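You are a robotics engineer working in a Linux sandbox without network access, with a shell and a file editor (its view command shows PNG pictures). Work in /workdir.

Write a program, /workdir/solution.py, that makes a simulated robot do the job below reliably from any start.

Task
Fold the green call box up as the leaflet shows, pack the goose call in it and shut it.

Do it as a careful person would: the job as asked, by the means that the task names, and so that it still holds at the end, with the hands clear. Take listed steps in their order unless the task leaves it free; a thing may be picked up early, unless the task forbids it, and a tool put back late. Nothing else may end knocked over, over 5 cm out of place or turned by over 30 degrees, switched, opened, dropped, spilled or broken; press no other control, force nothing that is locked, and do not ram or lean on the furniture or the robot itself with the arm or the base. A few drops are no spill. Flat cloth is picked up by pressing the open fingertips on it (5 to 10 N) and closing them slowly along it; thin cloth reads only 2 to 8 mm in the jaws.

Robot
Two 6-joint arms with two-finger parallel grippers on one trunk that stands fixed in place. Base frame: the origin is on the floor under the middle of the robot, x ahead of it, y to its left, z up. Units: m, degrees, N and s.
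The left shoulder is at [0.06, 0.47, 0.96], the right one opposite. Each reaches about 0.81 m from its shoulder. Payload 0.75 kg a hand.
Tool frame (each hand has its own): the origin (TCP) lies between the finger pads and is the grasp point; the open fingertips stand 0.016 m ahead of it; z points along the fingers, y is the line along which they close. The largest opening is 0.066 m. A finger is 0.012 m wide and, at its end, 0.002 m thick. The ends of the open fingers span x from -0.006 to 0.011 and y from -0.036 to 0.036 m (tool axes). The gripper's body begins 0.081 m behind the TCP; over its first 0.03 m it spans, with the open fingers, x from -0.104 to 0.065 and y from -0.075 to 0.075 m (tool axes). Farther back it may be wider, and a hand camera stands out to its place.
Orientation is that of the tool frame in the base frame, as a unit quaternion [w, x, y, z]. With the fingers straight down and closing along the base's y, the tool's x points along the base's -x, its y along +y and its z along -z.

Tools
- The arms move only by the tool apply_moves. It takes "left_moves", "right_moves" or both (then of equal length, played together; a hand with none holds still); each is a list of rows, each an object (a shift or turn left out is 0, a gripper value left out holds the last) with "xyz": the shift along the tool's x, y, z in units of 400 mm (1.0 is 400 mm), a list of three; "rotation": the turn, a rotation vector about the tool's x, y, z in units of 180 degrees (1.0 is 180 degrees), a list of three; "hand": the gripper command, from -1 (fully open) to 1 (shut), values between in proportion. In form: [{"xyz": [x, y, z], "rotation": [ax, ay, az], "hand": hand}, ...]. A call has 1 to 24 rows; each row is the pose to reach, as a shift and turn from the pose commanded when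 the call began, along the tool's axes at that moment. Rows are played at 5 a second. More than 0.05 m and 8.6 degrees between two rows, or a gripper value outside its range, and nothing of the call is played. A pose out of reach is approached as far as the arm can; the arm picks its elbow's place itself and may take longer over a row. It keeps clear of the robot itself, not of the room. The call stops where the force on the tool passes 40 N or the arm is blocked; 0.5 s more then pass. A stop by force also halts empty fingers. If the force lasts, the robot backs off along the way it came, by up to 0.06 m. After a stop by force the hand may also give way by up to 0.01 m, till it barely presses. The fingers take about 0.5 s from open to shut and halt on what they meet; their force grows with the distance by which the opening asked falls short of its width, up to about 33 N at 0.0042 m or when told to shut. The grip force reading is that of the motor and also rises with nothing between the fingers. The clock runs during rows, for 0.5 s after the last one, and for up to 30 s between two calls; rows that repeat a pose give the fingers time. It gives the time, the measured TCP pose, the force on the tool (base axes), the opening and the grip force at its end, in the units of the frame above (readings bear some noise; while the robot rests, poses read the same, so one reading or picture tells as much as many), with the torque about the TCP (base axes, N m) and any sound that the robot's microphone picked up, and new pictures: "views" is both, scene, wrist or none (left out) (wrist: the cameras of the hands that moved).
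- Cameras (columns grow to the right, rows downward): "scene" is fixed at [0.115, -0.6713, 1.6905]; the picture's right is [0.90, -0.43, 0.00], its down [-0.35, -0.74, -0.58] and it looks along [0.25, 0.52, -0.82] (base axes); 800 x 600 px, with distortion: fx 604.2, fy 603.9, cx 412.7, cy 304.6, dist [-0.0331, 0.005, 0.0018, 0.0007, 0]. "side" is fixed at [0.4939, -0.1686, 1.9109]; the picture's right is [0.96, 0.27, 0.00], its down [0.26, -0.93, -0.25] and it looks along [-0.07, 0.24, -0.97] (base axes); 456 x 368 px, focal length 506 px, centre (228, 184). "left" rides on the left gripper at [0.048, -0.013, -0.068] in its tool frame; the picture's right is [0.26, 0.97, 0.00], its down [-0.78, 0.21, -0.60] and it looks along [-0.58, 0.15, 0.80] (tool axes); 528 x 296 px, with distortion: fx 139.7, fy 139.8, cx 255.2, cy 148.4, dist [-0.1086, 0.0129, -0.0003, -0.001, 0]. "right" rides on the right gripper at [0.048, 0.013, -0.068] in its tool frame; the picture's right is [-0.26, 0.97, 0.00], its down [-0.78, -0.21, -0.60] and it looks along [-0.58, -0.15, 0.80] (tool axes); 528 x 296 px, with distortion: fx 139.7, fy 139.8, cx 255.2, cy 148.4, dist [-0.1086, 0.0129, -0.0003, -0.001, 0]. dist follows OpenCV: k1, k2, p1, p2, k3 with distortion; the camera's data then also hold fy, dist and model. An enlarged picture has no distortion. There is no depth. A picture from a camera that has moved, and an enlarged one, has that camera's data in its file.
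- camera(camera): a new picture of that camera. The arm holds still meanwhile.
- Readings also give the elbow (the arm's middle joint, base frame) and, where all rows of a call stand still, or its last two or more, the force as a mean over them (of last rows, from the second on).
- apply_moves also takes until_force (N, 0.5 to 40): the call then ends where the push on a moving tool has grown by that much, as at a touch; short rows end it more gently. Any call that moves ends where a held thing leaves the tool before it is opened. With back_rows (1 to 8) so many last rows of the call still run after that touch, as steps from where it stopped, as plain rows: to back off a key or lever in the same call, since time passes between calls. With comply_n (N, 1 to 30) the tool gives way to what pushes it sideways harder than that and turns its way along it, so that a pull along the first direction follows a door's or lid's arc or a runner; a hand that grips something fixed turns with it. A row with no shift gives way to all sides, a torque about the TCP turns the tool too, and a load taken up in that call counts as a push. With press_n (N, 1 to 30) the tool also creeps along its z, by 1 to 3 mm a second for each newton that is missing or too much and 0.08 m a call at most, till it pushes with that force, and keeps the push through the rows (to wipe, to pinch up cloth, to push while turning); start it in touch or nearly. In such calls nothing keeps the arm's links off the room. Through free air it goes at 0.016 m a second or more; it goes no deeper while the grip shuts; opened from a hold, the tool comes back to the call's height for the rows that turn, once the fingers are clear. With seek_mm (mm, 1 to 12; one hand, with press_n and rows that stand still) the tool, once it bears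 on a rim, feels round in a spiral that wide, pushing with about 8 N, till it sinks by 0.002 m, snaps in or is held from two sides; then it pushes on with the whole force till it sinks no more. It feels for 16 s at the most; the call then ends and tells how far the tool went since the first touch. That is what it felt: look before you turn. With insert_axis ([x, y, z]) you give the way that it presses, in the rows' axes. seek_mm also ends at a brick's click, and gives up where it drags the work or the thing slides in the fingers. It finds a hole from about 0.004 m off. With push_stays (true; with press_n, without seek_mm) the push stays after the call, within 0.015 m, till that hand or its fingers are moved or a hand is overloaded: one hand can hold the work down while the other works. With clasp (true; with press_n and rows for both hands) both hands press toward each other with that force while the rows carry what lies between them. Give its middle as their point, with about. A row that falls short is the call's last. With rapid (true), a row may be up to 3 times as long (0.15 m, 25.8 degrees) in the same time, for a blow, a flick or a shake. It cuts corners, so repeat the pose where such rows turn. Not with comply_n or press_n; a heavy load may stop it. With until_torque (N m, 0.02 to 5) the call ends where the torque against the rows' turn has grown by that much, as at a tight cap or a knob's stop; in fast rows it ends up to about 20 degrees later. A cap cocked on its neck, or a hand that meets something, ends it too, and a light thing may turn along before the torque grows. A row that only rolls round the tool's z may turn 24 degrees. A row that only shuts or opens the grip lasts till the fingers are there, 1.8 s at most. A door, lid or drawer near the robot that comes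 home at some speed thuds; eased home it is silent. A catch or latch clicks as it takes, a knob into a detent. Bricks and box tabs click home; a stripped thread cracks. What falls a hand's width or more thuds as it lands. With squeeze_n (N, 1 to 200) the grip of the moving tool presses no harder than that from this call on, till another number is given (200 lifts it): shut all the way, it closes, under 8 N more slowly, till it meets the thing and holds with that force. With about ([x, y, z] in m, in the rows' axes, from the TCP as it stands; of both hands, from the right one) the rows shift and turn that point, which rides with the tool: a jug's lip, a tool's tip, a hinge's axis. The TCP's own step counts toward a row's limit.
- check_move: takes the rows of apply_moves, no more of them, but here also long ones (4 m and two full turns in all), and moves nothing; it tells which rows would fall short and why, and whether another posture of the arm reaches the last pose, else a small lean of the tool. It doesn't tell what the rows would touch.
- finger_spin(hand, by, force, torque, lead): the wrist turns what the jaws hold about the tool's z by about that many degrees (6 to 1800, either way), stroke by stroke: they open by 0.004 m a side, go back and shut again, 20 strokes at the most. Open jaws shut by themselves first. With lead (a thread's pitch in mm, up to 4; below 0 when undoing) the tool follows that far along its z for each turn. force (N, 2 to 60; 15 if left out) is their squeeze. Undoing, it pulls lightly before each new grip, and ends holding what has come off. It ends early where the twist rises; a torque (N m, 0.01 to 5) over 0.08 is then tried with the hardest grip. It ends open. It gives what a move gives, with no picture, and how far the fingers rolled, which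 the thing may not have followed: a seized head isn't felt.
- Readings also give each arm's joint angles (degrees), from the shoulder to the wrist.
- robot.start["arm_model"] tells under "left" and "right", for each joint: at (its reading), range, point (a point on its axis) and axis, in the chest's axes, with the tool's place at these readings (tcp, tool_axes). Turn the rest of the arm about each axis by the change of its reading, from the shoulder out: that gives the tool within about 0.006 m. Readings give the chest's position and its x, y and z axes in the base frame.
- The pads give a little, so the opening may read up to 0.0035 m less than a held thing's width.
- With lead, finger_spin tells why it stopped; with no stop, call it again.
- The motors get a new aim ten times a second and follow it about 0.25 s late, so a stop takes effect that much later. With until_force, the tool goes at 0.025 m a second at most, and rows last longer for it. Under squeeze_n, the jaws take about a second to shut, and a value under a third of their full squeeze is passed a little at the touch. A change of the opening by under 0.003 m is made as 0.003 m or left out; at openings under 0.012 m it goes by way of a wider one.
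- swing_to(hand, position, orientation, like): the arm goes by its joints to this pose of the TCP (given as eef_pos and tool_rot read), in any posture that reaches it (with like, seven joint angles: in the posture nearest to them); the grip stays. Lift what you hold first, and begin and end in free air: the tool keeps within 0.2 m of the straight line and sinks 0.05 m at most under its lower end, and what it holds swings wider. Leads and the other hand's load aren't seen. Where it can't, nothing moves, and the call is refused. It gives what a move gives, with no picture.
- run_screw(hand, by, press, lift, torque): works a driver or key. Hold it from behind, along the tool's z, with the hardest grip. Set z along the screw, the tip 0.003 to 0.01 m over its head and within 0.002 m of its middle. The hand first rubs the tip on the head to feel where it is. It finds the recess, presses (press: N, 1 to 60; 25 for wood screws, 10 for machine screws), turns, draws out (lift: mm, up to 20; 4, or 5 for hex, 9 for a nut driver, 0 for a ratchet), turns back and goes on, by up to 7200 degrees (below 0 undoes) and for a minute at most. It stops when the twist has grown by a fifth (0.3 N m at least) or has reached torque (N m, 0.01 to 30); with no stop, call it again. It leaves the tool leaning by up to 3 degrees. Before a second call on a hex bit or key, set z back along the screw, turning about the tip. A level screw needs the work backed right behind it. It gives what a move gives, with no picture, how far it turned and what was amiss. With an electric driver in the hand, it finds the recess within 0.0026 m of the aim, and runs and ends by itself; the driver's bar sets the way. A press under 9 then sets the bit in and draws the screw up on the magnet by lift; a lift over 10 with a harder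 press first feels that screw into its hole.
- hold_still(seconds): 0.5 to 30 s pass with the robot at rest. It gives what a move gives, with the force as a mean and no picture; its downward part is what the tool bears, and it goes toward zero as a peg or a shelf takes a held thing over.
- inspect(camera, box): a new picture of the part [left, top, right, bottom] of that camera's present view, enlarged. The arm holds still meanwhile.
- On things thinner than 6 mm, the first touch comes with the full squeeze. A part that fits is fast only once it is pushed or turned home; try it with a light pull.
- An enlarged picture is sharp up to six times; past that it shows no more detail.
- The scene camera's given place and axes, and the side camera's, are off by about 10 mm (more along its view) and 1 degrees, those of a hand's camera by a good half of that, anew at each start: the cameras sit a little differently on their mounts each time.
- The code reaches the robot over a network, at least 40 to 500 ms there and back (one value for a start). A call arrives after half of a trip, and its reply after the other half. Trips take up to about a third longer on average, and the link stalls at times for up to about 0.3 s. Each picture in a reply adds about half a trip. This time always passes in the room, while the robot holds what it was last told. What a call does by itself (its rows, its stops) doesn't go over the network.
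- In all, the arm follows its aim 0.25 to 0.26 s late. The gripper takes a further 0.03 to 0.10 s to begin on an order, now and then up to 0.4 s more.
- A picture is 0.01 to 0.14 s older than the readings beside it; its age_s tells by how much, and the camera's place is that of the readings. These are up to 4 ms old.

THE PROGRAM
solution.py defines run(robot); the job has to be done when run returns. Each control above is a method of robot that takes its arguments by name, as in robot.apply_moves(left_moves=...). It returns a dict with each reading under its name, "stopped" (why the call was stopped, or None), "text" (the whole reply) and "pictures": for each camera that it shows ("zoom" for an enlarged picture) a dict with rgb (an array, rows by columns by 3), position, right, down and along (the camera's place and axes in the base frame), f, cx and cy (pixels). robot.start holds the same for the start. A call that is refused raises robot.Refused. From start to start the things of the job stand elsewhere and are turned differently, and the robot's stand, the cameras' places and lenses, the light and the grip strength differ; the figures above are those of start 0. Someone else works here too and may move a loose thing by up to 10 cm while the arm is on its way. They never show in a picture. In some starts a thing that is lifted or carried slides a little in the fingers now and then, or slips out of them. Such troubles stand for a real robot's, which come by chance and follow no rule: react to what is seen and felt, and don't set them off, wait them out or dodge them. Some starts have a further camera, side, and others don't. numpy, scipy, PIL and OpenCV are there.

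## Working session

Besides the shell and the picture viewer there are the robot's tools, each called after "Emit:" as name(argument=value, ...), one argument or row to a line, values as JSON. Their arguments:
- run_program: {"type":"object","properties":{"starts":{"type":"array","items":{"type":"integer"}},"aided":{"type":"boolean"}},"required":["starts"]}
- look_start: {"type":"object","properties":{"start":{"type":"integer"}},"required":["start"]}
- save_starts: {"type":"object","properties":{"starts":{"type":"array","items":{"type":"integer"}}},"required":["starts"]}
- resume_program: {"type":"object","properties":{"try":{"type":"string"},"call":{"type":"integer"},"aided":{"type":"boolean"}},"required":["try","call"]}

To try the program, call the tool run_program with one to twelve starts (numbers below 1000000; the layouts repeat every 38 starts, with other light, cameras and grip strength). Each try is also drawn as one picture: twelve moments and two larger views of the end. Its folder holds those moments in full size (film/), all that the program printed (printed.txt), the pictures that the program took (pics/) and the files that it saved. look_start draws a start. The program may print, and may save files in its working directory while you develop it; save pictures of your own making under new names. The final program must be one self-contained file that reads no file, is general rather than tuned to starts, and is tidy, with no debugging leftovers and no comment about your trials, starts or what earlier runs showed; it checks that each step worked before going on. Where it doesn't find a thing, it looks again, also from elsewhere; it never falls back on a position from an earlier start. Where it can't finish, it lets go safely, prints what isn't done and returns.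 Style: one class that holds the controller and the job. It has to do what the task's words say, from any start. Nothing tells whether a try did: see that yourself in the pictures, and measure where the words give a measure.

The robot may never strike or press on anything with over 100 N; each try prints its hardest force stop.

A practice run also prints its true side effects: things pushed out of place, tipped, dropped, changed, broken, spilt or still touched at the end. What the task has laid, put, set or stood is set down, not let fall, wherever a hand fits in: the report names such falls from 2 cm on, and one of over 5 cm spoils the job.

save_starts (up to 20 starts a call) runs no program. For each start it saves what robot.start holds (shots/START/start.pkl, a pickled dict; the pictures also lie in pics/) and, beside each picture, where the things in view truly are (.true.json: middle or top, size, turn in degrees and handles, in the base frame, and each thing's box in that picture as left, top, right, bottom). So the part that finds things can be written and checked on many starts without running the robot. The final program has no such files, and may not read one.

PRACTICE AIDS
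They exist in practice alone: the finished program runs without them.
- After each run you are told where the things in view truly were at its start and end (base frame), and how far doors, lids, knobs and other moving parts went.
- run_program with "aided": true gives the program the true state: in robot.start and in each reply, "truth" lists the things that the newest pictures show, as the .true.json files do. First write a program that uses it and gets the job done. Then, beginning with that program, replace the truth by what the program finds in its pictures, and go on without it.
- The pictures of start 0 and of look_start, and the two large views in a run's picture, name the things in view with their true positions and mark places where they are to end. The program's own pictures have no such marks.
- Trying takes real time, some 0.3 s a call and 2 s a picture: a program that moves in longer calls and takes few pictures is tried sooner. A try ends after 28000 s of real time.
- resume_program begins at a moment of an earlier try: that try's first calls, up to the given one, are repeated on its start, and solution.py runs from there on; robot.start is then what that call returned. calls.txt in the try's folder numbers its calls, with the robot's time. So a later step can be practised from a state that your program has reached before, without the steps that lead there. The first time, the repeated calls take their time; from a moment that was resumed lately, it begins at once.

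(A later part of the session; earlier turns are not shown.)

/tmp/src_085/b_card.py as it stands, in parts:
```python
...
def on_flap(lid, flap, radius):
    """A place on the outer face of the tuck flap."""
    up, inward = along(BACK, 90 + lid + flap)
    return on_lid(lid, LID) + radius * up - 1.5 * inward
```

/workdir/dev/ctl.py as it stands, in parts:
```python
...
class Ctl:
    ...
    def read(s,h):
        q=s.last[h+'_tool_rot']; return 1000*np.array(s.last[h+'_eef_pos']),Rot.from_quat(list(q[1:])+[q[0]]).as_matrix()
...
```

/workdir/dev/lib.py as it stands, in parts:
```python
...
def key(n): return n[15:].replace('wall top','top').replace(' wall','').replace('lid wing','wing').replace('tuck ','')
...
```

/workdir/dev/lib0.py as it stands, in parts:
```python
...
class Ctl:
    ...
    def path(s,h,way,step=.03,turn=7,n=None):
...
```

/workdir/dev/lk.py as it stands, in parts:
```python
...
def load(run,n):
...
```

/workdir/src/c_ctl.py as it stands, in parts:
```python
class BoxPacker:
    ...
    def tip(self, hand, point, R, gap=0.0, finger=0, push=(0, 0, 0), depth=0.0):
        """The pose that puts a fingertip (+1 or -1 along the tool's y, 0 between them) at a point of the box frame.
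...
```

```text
truly, at the end (base frame, m): green call box middle [0.36, 0.017, 0.741], turned -91.0 degrees; goose call middle [0.364, 0.012, 0.759], turned -90.0 degrees; green call box right wall top middle [0.359, -0.079, 0.802], turned to 92.3 degrees (shut 90.0, open 0.0); green call box left wall top middle [0.361, 0.112, 0.802], turned to 91.3 degrees (shut 90.0, open 0.0); green call box left outer wall middle [0.361, 0.115, 0.772], turned to 89.5 degrees (shut 90.0, open 0.0); green call box right outer wall middle [0.359, -0.082, 0.772], turned to 89.6 degrees (shut 90.0, open 0.0); green call box left front ear middle [0.332, 0.112, 0.771], turned to 89.5 degrees (shut 90.0, open 0.0); green call box right front ear middle [0.33, -0.078, 0.771], turned to 89.8 degrees (shut 90.0, open 0.0); green call box left inner wall middle [0.361, 0.108, 0.773], turned to 88.0 degrees (shut 90.0, open 0.0); green call box right inner wall middle [0.359, -0.075, 0.773], turned to 87.0 degrees (shut 90.0, open 0.0); green call box left lid wing middle [0.362, 0.101, 0.778], turned to 95.4 degrees (shut 90.0, open 0.0); green call box right lid wing middle [0.361, -0.068, 0.778], turned to 96.0 degrees (shut 90.0, open 0.0); green call box left back ear middle [0.389, 0.111, 0.77], turned to 89.5 degrees (shut 90.0, open 0.0); green call box lid middle [0.36, 0.017, 0.8], turned to 91.5 degrees (shut 90.0, open 0.0); green call box front wall middle [0.308, 0.017, 0.772], turned to 89.2 degrees (shut 90.0, open 0.0); green call box tuck flap middle [0.311, 0.017, 0.771], turned to 88.1 degrees (shut 90.0, open 0.0)
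truly, parts that move: green call box right inner wall turns from 90 (shut) to 0 (open) degrees: -0 at the start, -0 to 109.2 on the way, 87 at the end; green call box right wall top turns from 90 (shut) to 0 (open) degrees: -0 at the start, -0.2 to 98.7 on the way, 92.3 at the end; green call box right outer wall turns from 90 (shut) to 0 (open) degrees: -0 at the start, -0 to 90.6 on the way, 89.6 at the end; green call box right front ear turns from 90 (shut) to 0 (open) degrees: -0 at the start, -26.9 to 172 on the way, 89.8 at the end; green call box right back ear turns from 90 (shut) to 0 (open) degrees: 0 at the start, -30.7 to 161.9 on the way, 89.8 at the end; green call box front wall turns from 90 (shut) to 0 (open) degrees: 0 at the start, 0 to 147.6 on the way, 89.2 at the end; green call box right lid wing turns from 90 (shut) to 0 (open) degrees: 0 at the start, -0.3 to 163.3 on the way, 96 at the end; green call box back wall turns from 90 (shut) to 0 (open) degrees: -0 at the start, -0.5 to 148.8 on the way, 91.2 at the end
The box is folded, packed and shut.

start 113: the program ran to its end; ended at 714 s after 351 calls; force stops 0; side effects: none; picture: runs/086_start113/film.png
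truly, at the start (base frame, m): green call box middle [0.259, 0.116, 0.741], turned -57.0 degrees; goose call middle [0.42, -0.083, 0.756], turned 38.0 degrees; green call box inside top [0.262, 0.118, 0.743], turned -57.0 degrees; green call box lid middle [0.395, 0.205, 0.741], turned to -0.0 degrees (shut 90.0, open 0.0); green call box back wall middle [0.328, 0.161, 0.741], turned to -0.0 degrees (shut 90.0, open 0.0); green call box left lid wing middle [0.335, 0.296, 0.741], turned to 0.0 degrees (shut 90.0, open 0.0); green call box tuck flap middle [0.459, 0.247, 0.741], turned to -0.0 degrees (shut 90.0, open 0.0); green call box left back ear middle [0.262, 0.258, 0.741], turned to 0.0 degrees (shut 90.0, open 0.0); green call box right inner wall middle [0.366, -0.048, 0.741], turned to -0.0 degrees (shut 90.0, open 0.0); green call box right wall top middle [0.348, -0.021, 0.741], turned to -0.0 degrees (shut 90.0, open 0.0); green call box right lid wing middle [0.455, 0.113, 0.741], turned to 0.0 degrees (shut 90.0, open 0.0); green call box right outer wall middle [0.33, 0.008, 0.741], turned to -0.0 degrees (shut 90.0, open 0.0); green call box right back ear middle [0.391, 0.061, 0.741], turned to 0.0 degrees (shut 90.0, open 0.0); green call box right front ear middle [0.256, -0.027, 0.741], turned to -0.0 degrees (shut 90.0, open 0.0); green call box left outer wall middle [0.188, 0.223, 0.741], turned to -0.0 degrees (shut 90.0, open 0.0); green call box left wall top middle [0.17, 0.252, 0.741], turned to -0.0 degrees (shut 90.0, open 0.0)
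truly, at the end (base frame, m): green call box middle [0.355, 0.01, 0.741], turned -90.0 degrees; goose call middle [0.362, 0.002, 0.759], turned 90.0 degrees; green call box inside top [0.359, 0.01, 0.743], turned -90.0 degrees; green call box right wall top middle [0.355, -0.085, 0.803], turned to 89.0 degrees (shut 90.0, open 0.0); green call box left wall top middle [0.355, 0.105, 0.802], turned to 92.2 degrees (shut 90.0, open 0.0); green call box right outer wall middle [0.355, -0.089, 0.772], turned to 89.6 degrees (shut 90.0, open 0.0); green call box left outer wall middle [0.355, 0.108, 0.772], turned to 89.6 degrees (shut 90.0, open 0.0); green call box right front ear middle [0.326, -0.085, 0.771], turned to 89.8 degrees (shut 90.0, open 0.0); green call box right inner wall middle [0.355, -0.082, 0.773], turned to 90.3 degrees (shut 90.0, open 0.0); green call box right lid wing middle [0.356, -0.075, 0.778], turned to 95.6 degrees (shut 90.0, open 0.0); green call box left inner wall middle [0.355, 0.101, 0.773], turned to 87.1 degrees (shut 90.0, open 0.0); green call box left lid wing middle [0.356, 0.095, 0.778], turned to 95.6 degrees (shut 90.0, open 0.0); green call box right back ear middle [0.383, -0.085, 0.77], turned to 89.8 degrees (shut 90.0, open 0.0); green call box left back ear middle [0.383, 0.105, 0.77], turned to 89.5 degrees (shut 90.0, open 0.0); green call box lid middle [0.355, 0.01, 0.8], turned to 91.5 degrees (shut 90.0, open 0.0); green call box front wall middle [0.303, 0.01, 0.772], turned to 89.2 degrees (shut 90.0, open 0.0)
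truly, parts that move: green call box lid turns from 90 (shut) to 0 (open) degrees: -0 at the start, -92.9 to 91.5 on the way, 91.5 at the end; green call box back wall turns from 90 (shut) to 0 (open) degrees: -0 at the start, -2.9 to 148.8 on the way, 91.2 at the end; green call box left lid wing turns from 90 (shut) to 0 (open) degrees: 0 at the start, 0 to 162 on the way, 95.6 at the end; green call box tuck flap turns from 90 (shut) to 0 (open) degrees: -0 at the start, -1.2 to 127.1 on the way, 88.1 at the end; green call box left back ear turns from 90 (shut) to 0 (open) degrees: 0 at the start, -30.4 to 164 on the way, 89.5 at the end; green call box right inner wall turns from 90 (shut) to 0 (open) degrees: -0 at the start, -0.1 to 107.6 on the way, 90.3 at the end; green call box right wall top turns from 90 (shut) to 0 (open) degrees: -0 at the start, -0.1 to 98.8 on the way, 89 at the end; green call box right lid wing turns from 90 (shut) to 0 (open) degrees: 0 at the start, -0.1 to 164.4 on the way, 95.6 at the end
The box is folded, packed and shut.

start 114: the program ran to its end; ended at 722 s after 340 calls; force stops 0; side effects: none; picture: runs/086_start114/film.png
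truly, at the start (base frame, m): green call box middle [0.377, 0.205, 0.741], turned -53.0 degrees; goose call middle [0.513, -0.082, 0.756], turned -123.0 degrees; green call box inside top [0.38, 0.208, 0.743], turned -53.0 degrees; green call box right front ear middle [0.382, 0.063, 0.741], turned to -0.0 degrees (shut 90.0, open 0.0); green call box left back ear middle [0.371, 0.348, 0.741], turned to 0.0 degrees (shut 90.0, open 0.0); green call box left outer wall middle [0.3, 0.309, 0.741], turned to -0.0 degrees (shut 90.0, open 0.0); green call box left wall top middle [0.28, 0.336, 0.741], turned to -0.0 degrees (shut 90.0, open 0.0); green call box left inner wall middle [0.26, 0.363, 0.741], turned to -0.0 degrees (shut 90.0, open 0.0); green call box right wall top middle [0.474, 0.075, 0.741], turned to -0.0 degrees (shut 90.0, open 0.0); green call box right inner wall middle [0.494, 0.048, 0.741], turned to -0.0 degrees (shut 90.0, open 0.0); green call box right outer wall middle [0.454, 0.102, 0.741], turned to -0.0 degrees (shut 90.0, open 0.0); green call box left lid wing middle [0.442, 0.39, 0.741], turned to 0.0 degrees (shut 90.0, open 0.0); green call box left front ear middle [0.242, 0.252, 0.741], turned to -0.0 degrees (shut 90.0, open 0.0); green call box front wall middle [0.311, 0.157, 0.741], turned to 0.0 degrees (shut 90.0, open 0.0); green call box back wall middle [0.443, 0.254, 0.741], turned to -0.0 degrees (shut 90.0, open 0.0); green call box lid middle [0.507, 0.302, 0.741], turned to -0.0 degrees (shut 90.0, open 0.0)
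truly, at the end (base frame, m): green call box middle [0.352, 0.015, 0.741], turned -90.0 degrees; goose call middle [0.354, 0.012, 0.759], turned -89.0 degrees; green call box inside top [0.356, 0.015, 0.743], turned -90.0 degrees; green call box right wall top middle [0.352, -0.08, 0.802], turned to 93.0 degrees (shut 90.0, open 0.0); green call box left wall top middle [0.351, 0.111, 0.802], turned to 91.4 degrees (shut 90.0, open 0.0); green call box right outer wall middle [0.352, -0.083, 0.772], turned to 89.6 degrees (shut 90.0, open 0.0); green call box right front ear middle [0.323, -0.08, 0.771], turned to 90.0 degrees (shut 90.0, open 0.0); green call box left outer wall middle [0.351, 0.114, 0.772], turned to 89.6 degrees (shut 90.0, open 0.0); green call box right lid wing middle [0.353, -0.07, 0.778], turned to 94.9 degrees (shut 90.0, open 0.0); green call box right inner wall middle [0.352, -0.076, 0.772], turned to 86.3 degrees (shut 90.0, open 0.0); green call box left front ear middle [0.322, 0.11, 0.771], turned to 89.5 degrees (shut 90.0, open 0.0); green call box left inner wall middle [0.351, 0.107, 0.773], turned to 87.9 degrees (shut 90.0, open 0.0); green call box left lid wing middle [0.353, 0.1, 0.778], turned to 95.2 degrees (shut 90.0, open 0.0); green call box right back ear middle [0.38, -0.079, 0.77], turned to 90.0 degrees (shut 90.0, open 0.0); green call box left back ear middle [0.38, 0.111, 0.77], turned to 89.5 degrees (shut 90.0, open 0.0); green call box lid middle [0.352, 0.015, 0.8], turned to 91.5 degrees (shut 90.0, open 0.0)
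truly, parts that move: green call box right front ear turns from 90 (shut) to 0 (open) degrees: -0 at the start, -28.8 to 172 on the way, 90 at the end; green call box left back ear turns from 90 (shut) to 0 (open) degrees: 0 at the start, -32.4 to 163.3 on the way, 89.5 at the end; green call box left outer wall turns from 90 (shut) to 0 (open) degrees: -0 at the start, -0 to 90.8 on the way, 89.6 at the end; green call box left wall top turns from 90 (shut) to 0 (open) degrees: -0 at the start, -0.1 to 97.8 on the way, 91.4 at the end; green call box left inner wall turns from 90 (shut) to 0 (open) degrees: -0 at the start, -0.1 to 107.4 on the way, 87.9 at the end; green call box right wall top turns from 90 (shut) to 0 (open) degrees: -0 at the start, -0.1 to 98.8 on the way, 93 at the end; green call box right inner wall turns from 90 (shut) to 0 (open) degrees: -0 at the start, -0.1 to 107.5 on the way, 86.3 at the end; green call box right outer wall turns from 90 (shut) to 0 (open) degrees: -0 at the start, -0 to 90.6 on the way, 89.6 at the end
The box is folded, packed and shut.

start 115: the program ran to its end; ended at 706 s after 340 calls; force stops 0; side effects: none; picture: runs/086_start115/film.png
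truly, at the start (base frame, m): green call box middle [0.288, 0.068, 0.741], turned -96.0 degrees; goose call middle [0.491, -0.181, 0.756], turned -64.0 degrees; green call box inside top [0.292, 0.067, 0.743], turned -96.0 degrees; green call box left back ear middle [0.38, 0.176, 0.741], turned to 0.0 degrees (shut 90.0, open 0.0); green call box left outer wall middle [0.301, 0.196, 0.741], turned to -0.0 degrees (shut 90.0, open 0.0); green call box left wall top middle [0.305, 0.23, 0.741], turned to -0.0 degrees (shut 90.0, open 0.0); green call box left inner wall middle [0.308, 0.263, 0.741], turned to -0.0 degrees (shut 90.0, open 0.0); green call box left lid wing middle [0.461, 0.16, 0.741], turned to 0.0 degrees (shut 90.0, open 0.0); green call box right inner wall middle [0.269, -0.127, 0.741], turned to -0.0 degrees (shut 90.0, open 0.0); green call box right wall top middle [0.272, -0.094, 0.741], turned to -0.0 degrees (shut 90.0, open 0.0); green call box right back ear middle [0.357, -0.057, 0.741], turned to 0.0 degrees (shut 90.0, open 0.0); green call box right outer wall middle [0.275, -0.061, 0.741], turned to -0.0 degrees (shut 90.0, open 0.0); green call box left front ear middle [0.22, 0.193, 0.741], turned to -0.0 degrees (shut 90.0, open 0.0); green call box back wall middle [0.37, 0.059, 0.741], turned to -0.0 degrees (shut 90.0, open 0.0); green call box right lid wing middle [0.439, -0.057, 0.741], turned to 0.0 degrees (shut 90.0, open 0.0); green call box lid middle [0.45, 0.051, 0.741], turned to -0.0 degrees (shut 90.0, open 0.0)
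truly, at the end (base frame, m): green call box middle [0.357, 0.016, 0.741], turned -90.0 degrees; goose call middle [0.364, 0.011, 0.759], turned -90.0 degrees; green call box inside top [0.361, 0.016, 0.743], turned -90.0 degrees; green call box right wall top middle [0.358, -0.079, 0.802], turned to 93.1 degrees (shut 90.0, open 0.0); green call box left wall top middle [0.357, 0.112, 0.802], turned to 92.3 degrees (shut 90.0, open 0.0); green call box right outer wall middle [0.358, -0.082, 0.772], turned to 89.6 degrees (shut 90.0, open 0.0); green call box right front ear middle [0.329, -0.079, 0.771], turned to 89.9 degrees (shut 90.0, open 0.0); green call box left outer wall middle [0.357, 0.115, 0.772], turned to 89.6 degrees (shut 90.0, open 0.0); green call box right inner wall middle [0.358, -0.075, 0.772], turned to 86.2 degrees (shut 90.0, open 0.0); green call box right lid wing middle [0.359, -0.068, 0.778], turned to 96.0 degrees (shut 90.0, open 0.0); green call box left front ear middle [0.328, 0.111, 0.771], turned to 89.5 degrees (shut 90.0, open 0.0); green call box left inner wall middle [0.357, 0.108, 0.773], turned to 87.1 degrees (shut 90.0, open 0.0); green call box left lid wing middle [0.358, 0.101, 0.778], turned to 96.0 degrees (shut 90.0, open 0.0); green call box right back ear middle [0.386, -0.078, 0.77], turned to 89.8 degrees (shut 90.0, open 0.0); green call box left back ear middle [0.385, 0.112, 0.77], turned to 89.5 degrees (shut 90.0, open 0.0); green call box lid middle [0.358, 0.016, 0.8], turned to 91.5 degrees (shut 90.0, open 0.0)
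truly, parts that move: green call box left back ear turns from 90 (shut) to 0 (open) degrees: 0 at the start, -39.2 to 166.1 on the way, 89.5 at the end; green call box left outer wall turns from 90 (shut) to 0 (open) degrees: -0 at the start, -0 to 90.8 on the way, 89.6 at the end; green call box left wall top turns from 90 (shut) to 0 (open) degrees: -0 at the start, -0.1 to 98.5 on the way, 92.3 at the end; green call box left inner wall turns from 90 (shut) to 0 (open) degrees: -0 at the start, -0.1 to 103.3 on the way, 87.1 at the end; green call box left lid wing turns from 90 (shut) to 0 (open) degrees: 0 at the start, 0 to 163.9 on the way, 96 at the end; green call box right inner wall turns from 90 (shut) to 0 (open) degrees: -0 at the start, -0.1 to 107.2 on the way, 86.2 at the end; green call box right wall top turns from 90 (shut) to 0 (open) degrees: -0 at the start, -0 to 98.7 on the way, 93.1 at the end; green call box right back ear turns from 90 (shut) to 0 (open) degrees: 0 at the start, -39.2 to 165.9 on the way, 89.8 at the end
The box is folded, packed and shut.

start 116: the program ran to its end; ended at 929 s after 362 calls; force stops 0; side effects: none; picture: runs/086_start116/film.png
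truly, at the start (base frame, m): green call box middle [0.263, 0.156, 0.741], turned -91.0 degrees; goose call middle [0.381, -0.222, 0.756], turned -96.0 degrees; green call box inside top [0.267, 0.156, 0.743], turned -91.0 degrees; green call box left back ear middle [0.346, 0.272, 0.741], turned to 0.0 degrees (shut 90.0, open 0.0); green call box left outer wall middle [0.265, 0.285, 0.741], turned to -0.0 degrees (shut 90.0, open 0.0); green call box left lid wing middle [0.427, 0.262, 0.741], turned to 0.0 degrees (shut 90.0, open 0.0); green call box back wall middle [0.345, 0.154, 0.741], turned to -0.0 degrees (shut 90.0, open 0.0); green call box left wall top middle [0.266, 0.319, 0.741], turned to -0.0 degrees (shut 90.0, open 0.0); green call box right inner wall middle [0.26, -0.04, 0.741], turned to -0.0 degrees (shut 90.0, open 0.0); green call box right wall top middle [0.26, -0.007, 0.741], turned to -0.0 degrees (shut 90.0, open 0.0); green call box left inner wall middle [0.266, 0.352, 0.741], turned to -0.0 degrees (shut 90.0, open 0.0); green call box lid middle [0.425, 0.153, 0.741], turned to -0.0 degrees (shut 90.0, open 0.0); green call box right outer wall middle [0.261, 0.027, 0.741], turned to -0.0 degrees (shut 90.0, open 0.0); green call box right back ear middle [0.342, 0.037, 0.741], turned to 0.0 degrees (shut 90.0, open 0.0); green call box left front ear middle [0.184, 0.275, 0.741], turned to -0.0 degrees (shut 90.0, open 0.0); green call box right front ear middle [0.181, 0.04, 0.741], turned to -0.0 degrees (shut 90.0, open 0.0)
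truly, at the end (base frame, m): green call box middle [0.359, 0.016, 0.741], turned -91.0 degrees; goose call middle [0.362, 0.011, 0.759], turned -91.0 degrees; green call box left wall top middle [0.361, 0.112, 0.802], turned to 92.0 degrees (shut 90.0, open 0.0); green call box right wall top middle [0.356, -0.079, 0.802], turned to 93.2 degrees (shut 90.0, open 0.0); green call box left outer wall middle [0.361, 0.115, 0.772], turned to 89.6 degrees (shut 90.0, open 0.0); green call box left front ear middle [0.332, 0.112, 0.771], turned to 89.5 degrees (shut 90.0, open 0.0); green call box right outer wall middle [0.356, -0.082, 0.772], turned to 89.6 degrees (shut 90.0, open 0.0); green call box left inner wall middle [0.361, 0.108, 0.773], turned to 87.4 degrees (shut 90.0, open 0.0); green call box left lid wing middle [0.362, 0.101, 0.778], turned to 96.1 degrees (shut 90.0, open 0.0); green call box right front ear middle [0.327, -0.078, 0.771], turned to 89.5 degrees (shut 90.0, open 0.0); green call box right inner wall middle [0.356, -0.075, 0.772], turned to 86.2 degrees (shut 90.0, open 0.0); green call box right lid wing middle [0.358, -0.068, 0.778], turned to 97.3 degrees (shut 90.0, open 0.0); green call box left back ear middle [0.389, 0.111, 0.77], turned to 89.5 degrees (shut 90.0, open 0.0); green call box right back ear middle [0.384, -0.079, 0.77], turned to 89.5 degrees (shut 90.0, open 0.0); green call box lid middle [0.359, 0.016, 0.8], turned to 91.5 degrees (shut 90.0, open 0.0); green call box front wall middle [0.307, 0.018, 0.772], turned to 89.2 degrees (shut 90.0, open 0.0)
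truly, parts that move: green call box left back ear turns from 90 (shut) to 0 (open) degrees: 0 at the start, -33.3 to 164.2 on the way, 89.5 at the end; green call box left outer wall turns from 90 (shut) to 0 (open) degrees: -0 at the start, -0 to 90.8 on the way, 89.6 at the end; green call box left lid wing turns from 90 (shut) to 0 (open) degrees: 0 at the start, -0.3 to 162.8 on the way, 96.1 at the end; green call box back wall turns from 90 (shut) to 0 (open) degrees: -0 at the start, -0.4 to 149.4 on the way, 91.2 at the end; green call box left wall top turns from 90 (shut) to 0 (open) degrees: -0 at the start, -0.1 to 97.8 on the way, 92 at the end; green call box right inner wall turns from 90 (shut) to 0 (open) degrees: -0 at the start, -0 to 108.7 on the way, 86.2 at the end; green call box right wall top turns from 90 (shut) to 0 (open) degrees: -0 at the start, -0.2 to 98.6 on the way, 93.2 at the end; green call box left inner wall turns from 90 (shut) to 0 (open) degrees: -0 at the start, -0.1 to 106.9 on the way, 87.4 at the end
The box is folded, packed and shut.

start 117: the program ran to its end; ended at 831 s after 377 calls; force stops 1, the hardest at 40 N; side effects: none; picture: runs/086_start117/film.png
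truly, at the start (base frame, m): green call box middle [0.311, 0.081, 0.742], turned -67.0 degrees; goose call middle [0.415, -0.133, 0.757], turned 36.0 degrees; green call box inside top [0.315, 0.083, 0.743], turned -67.0 degrees; green call box left lid wing middle [0.417, 0.246, 0.741], turned to 0.0 degrees (shut 90.0, open 0.0); green call box lid middle [0.461, 0.146, 0.741], turned to -0.0 degrees (shut 90.0, open 0.0); green call box left back ear middle [0.339, 0.221, 0.741], turned to 0.0 degrees (shut 90.0, open 0.0); green call box tuck flap middle [0.531, 0.176, 0.741], turned to -0.0 degrees (shut 90.0, open 0.0); green call box right inner wall middle [0.389, -0.098, 0.741], turned to -0.0 degrees (shut 90.0, open 0.0); green call box back wall middle [0.387, 0.114, 0.741], turned to 0.0 degrees (shut 90.0, open 0.0); green call box right wall top middle [0.376, -0.068, 0.741], turned to -0.0 degrees (shut 90.0, open 0.0); green call box right front ear middle [0.284, -0.058, 0.742], turned to -0.0 degrees (shut 90.0, open 0.0); green call box right outer wall middle [0.362, -0.037, 0.742], turned to -0.0 degrees (shut 90.0, open 0.0); green call box left outer wall middle [0.26, 0.2, 0.742], turned to -0.0 degrees (shut 90.0, open 0.0); green call box left wall top middle [0.247, 0.231, 0.742], turned to -0.0 degrees (shut 90.0, open 0.0); green call box right back ear middle [0.432, 0.005, 0.741], turned to 0.0 degrees (shut 90.0, open 0.0); green call box left inner wall middle [0.234, 0.261, 0.742], turned to -0.0 degrees (shut 90.0, open 0.0)
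truly, at the end (base frame, m): green call box middle [0.354, 0.018, 0.741], turned -89.0 degrees; goose call middle [0.355, 0.008, 0.759], turned 92.0 degrees; green call box inside top [0.358, 0.018, 0.743], turned -89.0 degrees; green call box right wall top middle [0.355, -0.078, 0.802], turned to 94.6 degrees (shut 90.0, open 0.0); green call box left wall top middle [0.353, 0.113, 0.802], turned to 91.5 degrees (shut 90.0, open 0.0); green call box right outer wall middle [0.355, -0.081, 0.772], turned to 89.6 degrees (shut 90.0, open 0.0); green call box right front ear middle [0.326, -0.078, 0.771], turned to 89.8 degrees (shut 90.0, open 0.0); green call box left outer wall middle [0.353, 0.116, 0.772], turned to 89.6 degrees (shut 90.0, open 0.0); green call box right lid wing middle [0.356, -0.067, 0.778], turned to 95.5 degrees (shut 90.0, open 0.0); green call box right inner wall middle [0.355, -0.074, 0.772], turned to 84.7 degrees (shut 90.0, open 0.0); green call box left front ear middle [0.324, 0.112, 0.771], turned to 89.5 degrees (shut 90.0, open 0.0); green call box left inner wall middle [0.353, 0.109, 0.773], turned to 87.8 degrees (shut 90.0, open 0.0); green call box right back ear middle [0.383, -0.077, 0.77], turned to 89.6 degrees (shut 90.0, open 0.0); green call box left lid wing middle [0.355, 0.102, 0.778], turned to 95.6 degrees (shut 90.0, open 0.0); green call box left back ear middle [0.381, 0.113, 0.77], turned to 89.5 degrees (shut 90.0, open 0.0); green call box lid middle [0.354, 0.018, 0.8], turned to 91.5 degrees (shut 90.0, open 0.0)
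truly, parts that move: green call box left lid wing turns from 90 (shut) to 0 (open) degrees: 0 at the start, -0.9 to 164.1 on the way, 95.6 at the end; green call box lid turns from 90 (shut) to 0 (open) degrees: -0 at the start, -91.8 to 91.5 on the way, 91.5 at the end; green call box left back ear turns from 90 (shut) to 0 (open) degrees: 0 at the start, -33.5 to 162.1 on the way, 89.5 at the end; green call box tuck flap turns from 90 (shut) to 0 (open) degrees: -0 at the start, -0.6 to 125.8 on the way, 88.1 at the end; green call box right inner wall turns from 90 (shut) to 0 (open) degrees: -0 at the start, -0 to 108.4 on the way, 84.7 at the end; green call box back wall turns from 90 (shut) to 0 (open) degrees: 0 at the start, -4.7 to 149.5 on the way, 91.2 at the end; green call box right wall top turns from 90 (shut) to 0 (open) degrees: -0 at the start, -0.1 to 98.8 on the way, 94.6 at the end; green call box right front ear turns from 90 (shut) to 0 (open) degrees: -0 at the start, -29.9 to 172 on the way, 89.8 at the end
The box is folded, packed and shut.

start 118: the program ran to its end; ended at 199 s after 127 calls; force stops 0; side effects: none; picture: runs/086_start118/film.png
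truly, at the start (base frame, m): green call box middle [0.356, 0.152, 0.741], turned -93.0 degrees; goose call middle [0.412, -0.194, 0.756], turned 89.0 degrees; green call box inside top [0.36, 0.152, 0.743], turned -93.0 degrees; green call box right inner wall middle [0.348, -0.044, 0.741], turned to -0.0 degrees (shut 90.0, open 0.0); green call box right wall top middle [0.349, -0.011, 0.741], turned to -0.0 degrees (shut 90.0, open 0.0); green call box left outer wall middle [0.362, 0.281, 0.741], turned to -0.0 degrees (shut 90.0, open 0.0); green call box right outer wall middle [0.351, 0.023, 0.741], turned to -0.0 degrees (shut 90.0, open 0.0); green call box back wall middle [0.438, 0.148, 0.741], turned to -0.0 degrees (shut 90.0, open 0.0); green call box left back ear middle [0.442, 0.266, 0.741], turned to 0.0 degrees (shut 90.0, open 0.0); green call box front wall middle [0.275, 0.155, 0.741], turned to -0.0 degrees (shut 90.0, open 0.0); green call box left wall top middle [0.363, 0.315, 0.741], turned to -0.0 degrees (shut 90.0, open 0.0); green call box left front ear middle [0.281, 0.273, 0.741], turned to -0.0 degrees (shut 90.0, open 0.0); green call box right front ear middle [0.271, 0.038, 0.741], turned to -0.0 degrees (shut 90.0, open 0.0); green call box right back ear middle [0.432, 0.031, 0.741], turned to 0.0 degrees (shut 90.0, open 0.0); green call box left inner wall middle [0.365, 0.348, 0.741], turned to -0.0 degrees (shut 90.0, open 0.0); green call box lid middle [0.519, 0.145, 0.741], turned to -0.0 degrees (shut 90.0, open 0.0)
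truly, at the end (base frame, m): green call box middle [0.356, 0.152, 0.741], turned -93.0 degrees; goose call middle [0.574, -0.28, 0.756], turned 90.0 degrees; green call box inside top [0.36, 0.152, 0.743], turned -93.0 degrees; green call box left inner wall middle [0.365, 0.348, 0.741], turned to -0.0 degrees (shut 90.0, open 0.0); green call box left wall top middle [0.363, 0.315, 0.741], turned to -0.0 degrees (shut 90.0, open 0.0); green call box left outer wall middle [0.362, 0.281, 0.741], turned to -0.0 degrees (shut 90.0, open 0.0); green call box left back ear middle [0.442, 0.266, 0.741], turned to 0.0 degrees (shut 90.0, open 0.0); green call box left lid wing middle [0.523, 0.254, 0.741], turned to 0.0 degrees (shut 90.0, open 0.0); green call box left front ear middle [0.281, 0.273, 0.741], turned to -0.0 degrees (shut 90.0, open 0.0); green call box back wall middle [0.438, 0.148, 0.741], turned to -0.0 degrees (shut 90.0, open 0.0); green call box right lid wing middle [0.514, 0.036, 0.741], turned to 0.0 degrees (shut 90.0, open 0.0); green call box lid middle [0.519, 0.145, 0.741], turned to -0.0 degrees (shut 90.0, open 0.0); green call box right inner wall middle [0.348, -0.044, 0.741], turned to -0.0 degrees (shut 90.0, open 0.0); green call box front wall middle [0.275, 0.155, 0.741], turned to -0.0 degrees (shut 90.0, open 0.0); green call box right back ear middle [0.432, 0.031, 0.741], turned to 0.0 degrees (shut 90.0, open 0.0); green call box right wall top middle [0.349, -0.011, 0.741], turned to -0.0 degrees (shut 90.0, open 0.0)
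truly, parts that move: green call box right inner wall turns from 90 (shut) to 0 (open) degrees: -0 at the start, -0 to -0 on the way, -0 at the end; green call box right wall top turns from 90 (shut) to 0 (open) degrees: -0 at the start, -0 to -0 on the way, -0 at the end; green call box left outer wall turns from 90 (shut) to 0 (open) degrees: -0 at the start, -0 to -0 on the way, -0 at the end; green call box right outer wall turns from 90 (shut) to 0 (open) degrees: -0 at the start, -0 to -0 on the way, -0 at the end; green call box back wall turns from 90 (shut) to 0 (open) degrees: -0 at the start, -0 to -0 on the way, -0 at the end; green call box left back ear turns from 90 (shut) to 0 (open) degrees: 0 at the start, 0 to 0 on the way, 0 at the end; green call box front wall turns from 90 (shut) to 0 (open) degrees: -0 at the start, -0 to -0 on the way, -0 at the end; green call box left wall top turns from 90 (shut) to 0 (open) degrees: -0 at the start, -0 to -0 on the way, -0 at the end

start 119: the program ran to its end; ended at 209 s after 128 calls; force stops 0; side effects: none; picture: runs/086_start119/film.png
truly, at the start (base frame, m): green call box middle [0.363, 0.003, 0.741], turned -84.0 degrees; goose call middle [0.444, -0.218, 0.756], turned 47.0 degrees; green call box inside top [0.367, 0.003, 0.743], turned -84.0 degrees; green call box left outer wall middle [0.349, 0.131, 0.742], turned to 0.0 degrees (shut 90.0, open 0.0); green call box left wall top middle [0.345, 0.165, 0.742], turned to -0.0 degrees (shut 90.0, open 0.0); green call box left front ear middle [0.27, 0.111, 0.741], turned to -0.0 degrees (shut 90.0, open 0.0); green call box left inner wall middle [0.341, 0.197, 0.742], turned to -0.0 degrees (shut 90.0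, open 0.0); green call box right inner wall middle [0.384, -0.192, 0.741], turned to -0.0 degrees (shut 90.0, open 0.0); green call box left back ear middle [0.43, 0.128, 0.741], turned to 0.0 degrees (shut 90.0, open 0.0); green call box right wall top middle [0.381, -0.159, 0.741], turned to -0.0 degrees (shut 90.0, open 0.0); green call box right outer wall middle [0.377, -0.126, 0.741], turned to -0.0 degrees (shut 90.0, open 0.0); green call box right front ear middle [0.296, -0.123, 0.741], turned to -0.0 degrees (shut 90.0, open 0.0); green call box front wall middle [0.282, -0.006, 0.741], turned to 0.0 degrees (shut 90.0, open 0.0); green call box back wall middle [0.445, 0.012, 0.741], turned to -0.0 degrees (shut 90.0, open 0.0); green call box left lid wing middle [0.512, 0.129, 0.741], turned to 0.0 degrees (shut 90.0, open 0.0); green call box right back ear middle [0.456, -0.105, 0.741], turned to 0.0 degrees (shut 90.0, open 0.0)
truly, at the end (base frame, m): green call box middle [0.365, 0.002, 0.742], turned -84.0 degrees; goose call middle [0.574, -0.275, 0.756], turned 89.0 degrees; green call box inside top [0.369, 0.003, 0.743], turned -84.0 degrees; green call box right lid wing middle [0.537, -0.091, 0.742], turned to 0.1 degrees (shut 90.0, open 0.0); green call box left inner wall middle [0.346, 0.197, 0.742], turned to -0.0 degrees (shut 90.0, open 0.0); green call box right back ear middle [0.457, -0.107, 0.742], turned to -0.0 degrees (shut 90.0, open 0.0); green call box left wall top middle [0.349, 0.165, 0.742], turned to 0.0 degrees (shut 90.0, open 0.0); green call box right inner wall middle [0.384, -0.192, 0.742], turned to 0.2 degrees (shut 90.0, open 0.0); green call box left back ear middle [0.434, 0.127, 0.742], turned to 0.1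 degrees (shut 90.0, open 0.0); green call box left outer wall middle [0.353, 0.131, 0.742], turned to 0.0 degrees (shut 90.0, open 0.0); green call box right wall top middle [0.381, -0.16, 0.742], turned to -0.2 degrees (shut 90.0, open 0.0); green call box left lid wing middle [0.516, 0.127, 0.742], turned to 0.0 degrees (shut 90.0, open 0.0); green call box right outer wall middle [0.377, -0.126, 0.742], turned to 0.0 degrees (shut 90.0, open 0.0); green call box left front ear middle [0.273, 0.112, 0.742], turned to -0.0 degrees (shut 90.0, open 0.0); green call box lid middle [0.527, 0.018, 0.742], turned to 0.1 degrees (shut 90.0, open 0.0); green call box tuck flap middle [0.603, 0.026, 0.742], turned to 0.0 degrees (shut 90.0, open 0.0)
truly, parts that move: green call box left outer wall turns from 90 (shut) to 0 (open) degrees: 0 at the start, 0 to 0 on the way, 0 at the end; green call box left wall top turns from 90 (shut) to 0 (open) degrees: -0 at the start, -0 to -0 on the way, 0 at the end; green call box left front ear turns from 90 (shut) to 0 (open) degrees: -0 at the start, -0 to -0 on the way, -0 at the end; green call box left inner wall turns from 90 (shut) to 0 (open) degrees: -0 at the start, -0 to -0 on the way, -0 at the end; green call box right inner wall turns from 90 (shut) to 0 (open) degrees: -0 at the start, -0 to 0.2 on the way, 0.2 at the end; green call box left back ear turns from 90 (shut) to 0 (open) degrees: 0 at the start, 0 to 0.1 on the way, 0.1 at the end; green call box right wall top turns from 90 (shut) to 0 (open) degrees: -0 at the start, -0.2 to -0 on the way, -0.2 at the end; green call box right outer wall turns from 90 (shut) to 0 (open) degrees: -0 at the start, -0.1 to -0 on the way, 0 at the end

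start 140: the program ran to its end; ended at 747 s after 356 calls; force stops 1, the hardest at 40 N; side effects: none; picture: runs/086_start140/film.png
truly, at the start (base frame, m): green call box middle [0.296, 0.186, 0.741], turned -69.0 degrees; goose call middle [0.349, -0.154, 0.756], turned -178.0 degrees; green call box inside top [0.3, 0.188, 0.743], turned -69.0 degrees; green call box left back ear middle [0.33, 0.324, 0.741], turned to 0.0 degrees (shut 90.0, open 0.0); green call box left lid wing middle [0.41, 0.345, 0.741], turned to 0.0 degrees (shut 90.0, open 0.0); green call box back wall middle [0.373, 0.215, 0.741], turned to -0.0 degrees (shut 90.0, open 0.0); green call box lid middle [0.448, 0.243, 0.741], turned to -0.0 degrees (shut 90.0, open 0.0); green call box right front ear middle [0.262, 0.048, 0.741], turned to -0.0 degrees (shut 90.0, open 0.0); green call box right wall top middle [0.353, 0.034, 0.741], turned to -0.0 degrees (shut 90.0, open 0.0); green call box left outer wall middle [0.251, 0.307, 0.741], turned to -0.0 degrees (shut 90.0, open 0.0); green call box right inner wall middle [0.365, 0.003, 0.741], turned to -0.0 degrees (shut 90.0, open 0.0); green call box right outer wall middle [0.341, 0.065, 0.741], turned to -0.0 degrees (shut 90.0, open 0.0); green call box left wall top middle [0.239, 0.339, 0.741], turned to -0.0 degrees (shut 90.0, open 0.0); green call box tuck flap middle [0.52, 0.27, 0.741], turned to -0.0 degrees (shut 90.0, open 0.0); green call box left inner wall middle [0.228, 0.37, 0.741], turned to -0.0 degrees (shut 90.0, open 0.0); green call box right back ear middle [0.413, 0.104, 0.741], turned to 0.0 degrees (shut 90.0, open 0.0)
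truly, at the end (base frame, m): green call box middle [0.361, 0.013, 0.741], turned -90.0 degrees; goose call middle [0.364, 0.005, 0.759], turned -90.0 degrees; green call box right wall top middle [0.361, -0.082, 0.802], turned to 93.8 degrees (shut 90.0, open 0.0); green call box left wall top middle [0.362, 0.108, 0.802], turned to 91.9 degrees (shut 90.0, open 0.0); green call box right outer wall middle [0.361, -0.085, 0.772], turned to 89.6 degrees (shut 90.0, open 0.0); green call box right front ear middle [0.331, -0.082, 0.771], turned to 89.5 degrees (shut 90.0, open 0.0); green call box left outer wall middle [0.362, 0.112, 0.772], turned to 89.6 degrees (shut 90.0, open 0.0); green call box right inner wall middle [0.361, -0.078, 0.772], turned to 85.5 degrees (shut 90.0, open 0.0); green call box right lid wing middle [0.362, -0.071, 0.778], turned to 97.4 degrees (shut 90.0, open 0.0); green call box left front ear middle [0.333, 0.109, 0.771], turned to 89.4 degrees (shut 90.0, open 0.0); green call box left inner wall middle [0.362, 0.105, 0.773], turned to 87.5 degrees (shut 90.0, open 0.0); green call box left lid wing middle [0.364, 0.098, 0.778], turned to 95.8 degrees (shut 90.0, open 0.0); green call box right back ear middle [0.389, -0.082, 0.77], turned to 90.0 degrees (shut 90.0, open 0.0); green call box left back ear middle [0.391, 0.108, 0.77], turned to 89.5 degrees (shut 90.0, open 0.0); green call box lid middle [0.362, 0.013, 0.8], turned to 91.5 degrees (shut 90.0, open 0.0); green call box front wall middle [0.31, 0.014, 0.772], turned to 89.2 degrees (shut 90.0, open 0.0)
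truly, parts that move: green call box left back ear turns from 90 (shut) to 0 (open) degrees: 0 at the start, -45.9 to 165.5 on the way, 89.5 at the end; green call box left lid wing turns from 90 (shut) to 0 (open) degrees: 0 at the start, 0 to 162.9 on the way, 95.8 at the end; green call box back wall turns from 90 (shut) to 0 (open) degrees: -0 at the start, -0.4 to 152.5 on the way, 91.2 at the end; green call box lid turns from 90 (shut) to 0 (open) degrees: -0 at the start, -87.7 to 91.5 on the way, 91.5 at the end; green call box right front ear turns from 90 (shut) to 0 (open) degrees: -0 at the start, -22.7 to 172 on the way, 89.5 at the end; green call box right wall top turns from 90 (shut) to 0 (open) degrees: -0 at the start, -0 to 98.8 on the way, 93.8 at the end; green call box left outer wall turns from 90 (shut) to 0 (open) degrees: -0 at the start, -0 to 90.7 on the way, 89.6 at the end; green call box right inner wall turns from 90 (shut) to 0 (open) degrees: -0 at the start, -0.1 to 106.2 on the way, 85.5 at the end
The box is folded, packed and shut.

start 141: the program ran to its end; ended at 726 s after 350 calls; force stops 0; side effects: none; picture: runs/086_start141/film.png
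truly, at the start (base frame, m): green call box middle [0.355, 0.16, 0.741], turned -79.0 degrees; goose call middle [0.666, -0.172, 0.756], turned -178.0 degrees; green call box inside top [0.359, 0.161, 0.743], turned -79.0 degrees; green call box left lid wing middle [0.494, 0.298, 0.741], turned to 0.0 degrees (shut 90.0, open 0.0); green call box left back ear middle [0.412, 0.291, 0.741], turned to 0.0 degrees (shut 90.0, open 0.0); green call box lid middle [0.515, 0.191, 0.741], turned to -0.0 degrees (shut 90.0, open 0.0); green call box back wall middle [0.436, 0.176, 0.741], turned to -0.0 degrees (shut 90.0, open 0.0); green call box left outer wall middle [0.33, 0.286, 0.741], turned to -0.0 degrees (shut 90.0, open 0.0); green call box left wall top middle [0.324, 0.32, 0.741], turned to -0.0 degrees (shut 90.0, open 0.0); green call box left inner wall middle [0.317, 0.352, 0.741], turned to -0.0 degrees (shut 90.0, open 0.0); green call box tuck flap middle [0.59, 0.206, 0.741], turned to -0.0 degrees (shut 90.0, open 0.0); green call box left front ear middle [0.254, 0.259, 0.741], turned to -0.0 degrees (shut 90.0, open 0.0); green call box right lid wing middle [0.536, 0.084, 0.741], turned to 0.0 degrees (shut 90.0, open 0.0); green call box right back ear middle [0.457, 0.06, 0.741], turned to 0.0 degrees (shut 90.0, open 0.0); green call box front wall middle [0.275, 0.144, 0.741], turned to 0.0 degrees (shut 90.0, open 0.0); leaflet middle [0.755, 0.386, 0.873], turned -45.0 degrees
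truly, at the end (base frame, m): green call box middle [0.383, 0.038, 0.741], turned -91.0 degrees; goose call middle [0.389, 0.034, 0.759], turned 88.0 degrees; green call box inside top [0.387, 0.038, 0.743], turned -91.0 degrees; green call box right wall top middle [0.381, -0.057, 0.802], turned to 94.0 degrees (shut 90.0, open 0.0); green call box left wall top middle [0.386, 0.133, 0.802], turned to 92.4 degrees (shut 90.0, open 0.0); green call box right outer wall middle [0.381, -0.061, 0.772], turned to 89.6 degrees (shut 90.0, open 0.0); green call box left outer wall middle [0.386, 0.136, 0.772], turned to 89.6 degrees (shut 90.0, open 0.0); green call box right front ear middle [0.352, -0.056, 0.771], turned to 90.0 degrees (shut 90.0, open 0.0); green call box right inner wall middle [0.381, -0.054, 0.772], turned to 85.3 degrees (shut 90.0, open 0.0); green call box left front ear middle [0.356, 0.134, 0.771], turned to 89.5 degrees (shut 90.0, open 0.0); green call box right lid wing middle [0.383, -0.046, 0.778], turned to 98.3 degrees (shut 90.0, open 0.0); green call box left inner wall middle [0.386, 0.129, 0.773], turned to 86.9 degrees (shut 90.0, open 0.0); green call box left lid wing middle [0.387, 0.123, 0.778], turned to 94.4 degrees (shut 90.0, open 0.0); green call box right back ear middle [0.409, -0.058, 0.77], turned to 90.1 degrees (shut 90.0, open 0.0); green call box left back ear middle [0.414, 0.132, 0.77], turned to 89.5 degrees (shut 90.0, open 0.0); green call box lid middle [0.384, 0.038, 0.8], turned to 91.5 degrees (shut 90.0, open 0.0)
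truly, parts that move: green call box left lid wing turns from 90 (shut) to 0 (open) degrees: 0 at the start, 0 to 160.7 on the way, 94.4 at the end; green call box left back ear turns from 90 (shut) to 0 (open) degrees: 0 at the start, -34.4 to 161.3 on the way, 89.5 at the end; green call box lid turns from 90 (shut) to 0 (open) degrees: -0 at the start, -88.1 to 91.5 on the way, 91.5 at the end; green call box back wall turns from 90 (shut) to 0 (open) degrees: -0 at the start, -0.3 to 149.7 on the way, 91.2 at the end; green call box left outer wall turns from 90 (shut) to 0 (open) degrees: -0 at the start, -0.3 to 90.8 on the way, 89.6 at the end; green call box left wall top turns from 90 (shut) to 0 (open) degrees: -0 at the start, -0.1 to 98.4 on the way, 92.4 at the end; green call box left inner wall turns from 90 (shut) to 0 (open) degrees: -0 at the start, -0.1 to 107 on the way, 86.9 at the end; green call box tuck flap turns from 90 (shut) to 0 (open) degrees: -0 at the start, -4.3 to 115.9 on the way, 88.1 at the end
The box is folded, packed and shut.
```

```bash
cd /workdir; grep -A14 "^TRY" runs/086_start118/out.txt | grep -v "^--" | cut -c1-150 | grep "TRY\|got\|call=\|stop" | sed 's/Grasp(centre=array//; s/np.float64//g' | head -50; for s in 111 112 116 117 140 141; do echo == $s; grep -n "stopped\|FAILED\|WITHDRAW\|LOOKOFF\|look 0\.[0-7]" runs/086_start$s/out.txt | cut -c1-210; done
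```

```text
TRY 90 0 -24
#61 R[244 411 11] e[1 -0 0] g32.2 | call=(579,-279,756,90)
  got ([ 580.90191074, -263.22261306,  756.        ]), heading=(90.20988140979595), lean=0, roll=-24) 32.2
#62 R[238 413 16] e[-2 0 -3] g27.8 | call=(575,-283,761,89,25)
#63 R[239 412 12] e[-1 -0 2] g27.8 | call=(576,-282,757,89,25)
#64 R[241 411 103] e[1 -1 3] | call=(569,-283,756,90)
TRY -90 0 24
#69 R[237 428 11] e[1 -1 0] g33.2 | call=(571,-283,756,90,1)
  got ([ 572.70820113, -280.98644178,  756.        ]), heading=(-88.60860900048937), lean=0, roll=24) 33.2
#70 R[237 412 16] e[-2 -0 -3] g33.2 | call=(575,-267,762,89,25)
#71 R[238 412 11] e[-1 -1 1] g33.2 | call=(575,-267,757,89,24)
#72 R[241 411 105] e[1 -2 5] | call=(581,-267,756,89,45)
TRY 90 0 -16
#77 R[250 400 9] e[3 -1 0] g31.6 | call=(585,-267,758,89,39)
  got ([ 585.33764453, -252.99521936,  756.        ]), heading=(89.28366023327774), lean=0, roll=-16) 31.6
#78 R[239 411 18] e[-1 -2 -1] g31.6 | call=(577,-278,767,90,56)
#79 R[239 411 7] e[-1 -1 -1] g31.6 | call=(577,-278,757,90,56)
#80 R[241 411 101] e[1 -1 3] | call=(574,-278,756,90,45)
#85 R[236 414 1] e[-1 2 -4] g30.8 | call=(573,-278,756,90,46)
#86 R[199 431 3] e[-1 2 -3] g30.8 | call=(531,-290,757,19,45)
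#87 R[202 430 97] e[2 1 2] | call=(531,-290,756,20,45)
TRY 20 -32 -12
#92 R[218 424 9] e[-0 -2 -1] g28.4 | call=(532,-289,756,20,45)
  got ([ 549.38565212, -278.96386504,  756.        ]), heading=(21.32921239672376), lean=-32, roll=-12) 28.400000000000002
#93 R[205 427 21] e[-3 1 -0] g28.4 | call=(519,-292,768,19,57)
#94 R[208 425 10] e[0 -1 0] g28.4 | call=(522,-291,757,19,57)
#95 R[209 426 101] e[1 1 1] | call=(521,-288,756,19,45)
TRY 20 -48 -24
  got None 66.0
TRY 200 40 24
#106 R[195 428 14] e[1 -1 0] g33.0 | call=(522,-287,756,19,46)
  got ([ 523.99807289, -282.74343792,  756.        ]), heading=(200.20738904313532), lean=40, roll=24) 33.0
#107 R[209 424 92] e[-0 -1 69] g33.0 | call=(537,-286,834,19,68)
#108 | call=(538,-286,835,19,68)
#109 R[211 424 15] e[1 -1 1] g33.0 | call=(539,-285,757,19,69)
#110 R[208 425 61] e[-2 0 -43] | call=(541,-291,756,19,90)
#117 R[209 432 1] e[-1 1 -4] g30.8 | call=(541,-292,756,19,88)
#118 R[200 430 2] e[-1 1 -3] g30.8 | call=(536,-292,756,89,88)
TRY 90 0 0
#124 R[198 429 1] e[-2 2 -4] g29.9 | call=(535,-291,757,89,96)
  got ([ 539.95862483, -278.01222641,  756.        ]), heading=(89.76322857126009), lean=0, roll=0) 29.9
#125 R[239 415 17] e[-1 3 -2] g29.8 | call=(577,-280,773,90,96)
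#126 R[239 415 1] e[-1 3 -4] g29.8 | call=(576,-280,757,90,96)
#127 R[242 414 97] e[3 1 2] | call=(574,-280,756,90,90)
== 111
88:#118 L[16 -22 7] e[-59 -0 -89] R[-12 15 31] e[7 -7 0] g0.0 | F=146 Lfe=-27 Rfe=-27 box=(348,50,741,94) stopped in row 2 (left hand): the force on the tool passed its limit at 40 N (the readings are from afte
226:  look 0.78 [-1.5 -1.8 -0.4] {}
245:  look 0.73 [-0.8 -0.7 0.3] {}
== 112
80:#112 R[-110 30 2] e[2 -2 0] | box=(342,67,741,90) stopped in row 6 (left hand): the force on the tool passed its limit at 40 N (the readings are from after the 
== 116
132:FAILED-earsL
245:  look 0.71 [-1.1 0.7 0.1] {}
264:  look 0.67 [-0.1 0.5 0.4] {}
319:  look 0.73 [-3.1 0.4 0.0] {'lid': (123, 92)}
== 117
75:#105 R[-112 32 2] e[0 -0 -0] | stopped in row 6 (left hand): the force on the tool passed its limit at 40 N (the readings are from after the 
254:  look 0.78 [0.4 -2.0 0.3] {'left wing': (103, 97)}
273:  look 0.75 [-0.0 -2.5 -0.1] {'left wing': (102, 97)}
== 140
98:#131 L[16 -21 8] e[-59 1 -88] R[-13 16 31] e[6 -6 1] g0.0 | Lfe=-22 Lid=12 Rbe=1 Rfe=-22 box=(348,55,741,91) stopped in row 2 (left hand): the force on the tool passed its limit at 40 N (the readings are fro
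123:  look 0.78 [-1.6 4.6 0.1] {'left front ear': (19, -9)}
236:  look 0.72 [-2.1 5.4 -0.2] {}
255:  look 0.68 [-1.5 5.4 0.4] {}
310:  look 0.77 [-2.7 4.6 0.2] {'left wing': (74, 96)}
== 141
238:  look 0.78 [0.3 2.1 0.5] {}
305:  look 0.77 [-0.1 1.2 -0.2] {}
```

```bash
cd /workdir && cat > dev/margin.py <<'E'
exec(open('/workdir/dev/lib.py').read())
for r in sorted(glob.glob('runs/'+sys.argv[1]+'*')):
    if not os.path.exists(r+'/log.pkl'): continue
    txt=open(r+'/out.txt').read()
    if 'INJECT' in txt or '== packed' not in txt: continue
    L=pickle.load(open(r+'/log.pkl','rb')); st={}; row=[]
    for l in L:
        for t in l[3].get('truth',[]):
            if 'now' in t: st[key(t['name'])]=t['now']
        if 'steer' in l[6]['where']:
            lid,flap=st['lid'],st['flap']; tip=on_flap(lid,flap,54)
            if 35<lid<85: row.append('%2d/%3d(%3d,%2d)'%(lid,flap,tip[0],tip[2]))
    print(r[5:].ljust(13),' '.join(row[:7]),'wings',round(st['left wing']),round(st['right wing']),round(st['lid']))
E
python3 dev/margin.py 086; grep -h "== loose\|== walls" runs/086*/out.txt | awk '{printf "%s ",$4} END{print ""}'
```

```text
086_start110  46/106(-46,82) 59/117(-38,59) 64/117(-37,51) 70/114(-39,42) 67/103(-50,47) 79/ 98(-49,26) wings 96 96 92
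086_start111  35/ 90(-50,113) 48/107(-46,79) 60/114(-41,58) 66/115(-39,47) 70/113(-39,41) 66/103(-50,49) 81/ 97(-49,23) wings 95 96 92
086_start112  47/106(-47,81) 58/118(-37,60) 65/117(-37,50) 70/111(-41,41) 67/103(-50,48) 76/100(-49,31) wings 95 96 92
086_start113  36/ 88(-52,113) 48/106(-47,80) 59/116(-39,59) 65/117(-37,50) 69/114(-39,43) 65/103(-50,50) 77/ 99(-49,29) wings 96 96 92
086_start114  46/108(-44,82) 57/117(-38,63) 64/117(-37,51) 70/113(-39,41) 66/103(-50,49) 80/ 97(-49,25) wings 95 95 92
086_start115  48/109(-44,78) 58/120(-35,60) 65/120(-34,50) 72/116(-37,39) 67/103(-50,47) 81/ 97(-49,23) wings 96 96 92
086_start116  48/107(-46,79) 60/110(-44,57) 67/111(-43,46) 71/108(-44,40) 68/102(-50,45) 81/ 96(-49,22) wings 96 97 92
086_start117  47/106(-46,82) 57/115(-40,62) 64/117(-38,51) 71/113(-39,40) 66/104(-50,48) 76/100(-49,31) wings 96 96 92
086_start140  37/ 89(-53,110) 50/103(-49,78) 63/112(-42,53) 68/113(-40,45) 71/111(-41,39) 67/103(-50,48) 80/ 97(-49,24) wings 96 97 92
086_start141  46/106(-46,83) 58/115(-40,61) 65/114(-40,49) 70/112(-40,42) 65/103(-50,51) 78/ 98(-49,27) wings 94 98 92
107 133 109 138 134 160 120 146 109 135 109 135 108 134 146 172 122 151 102 128 
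```

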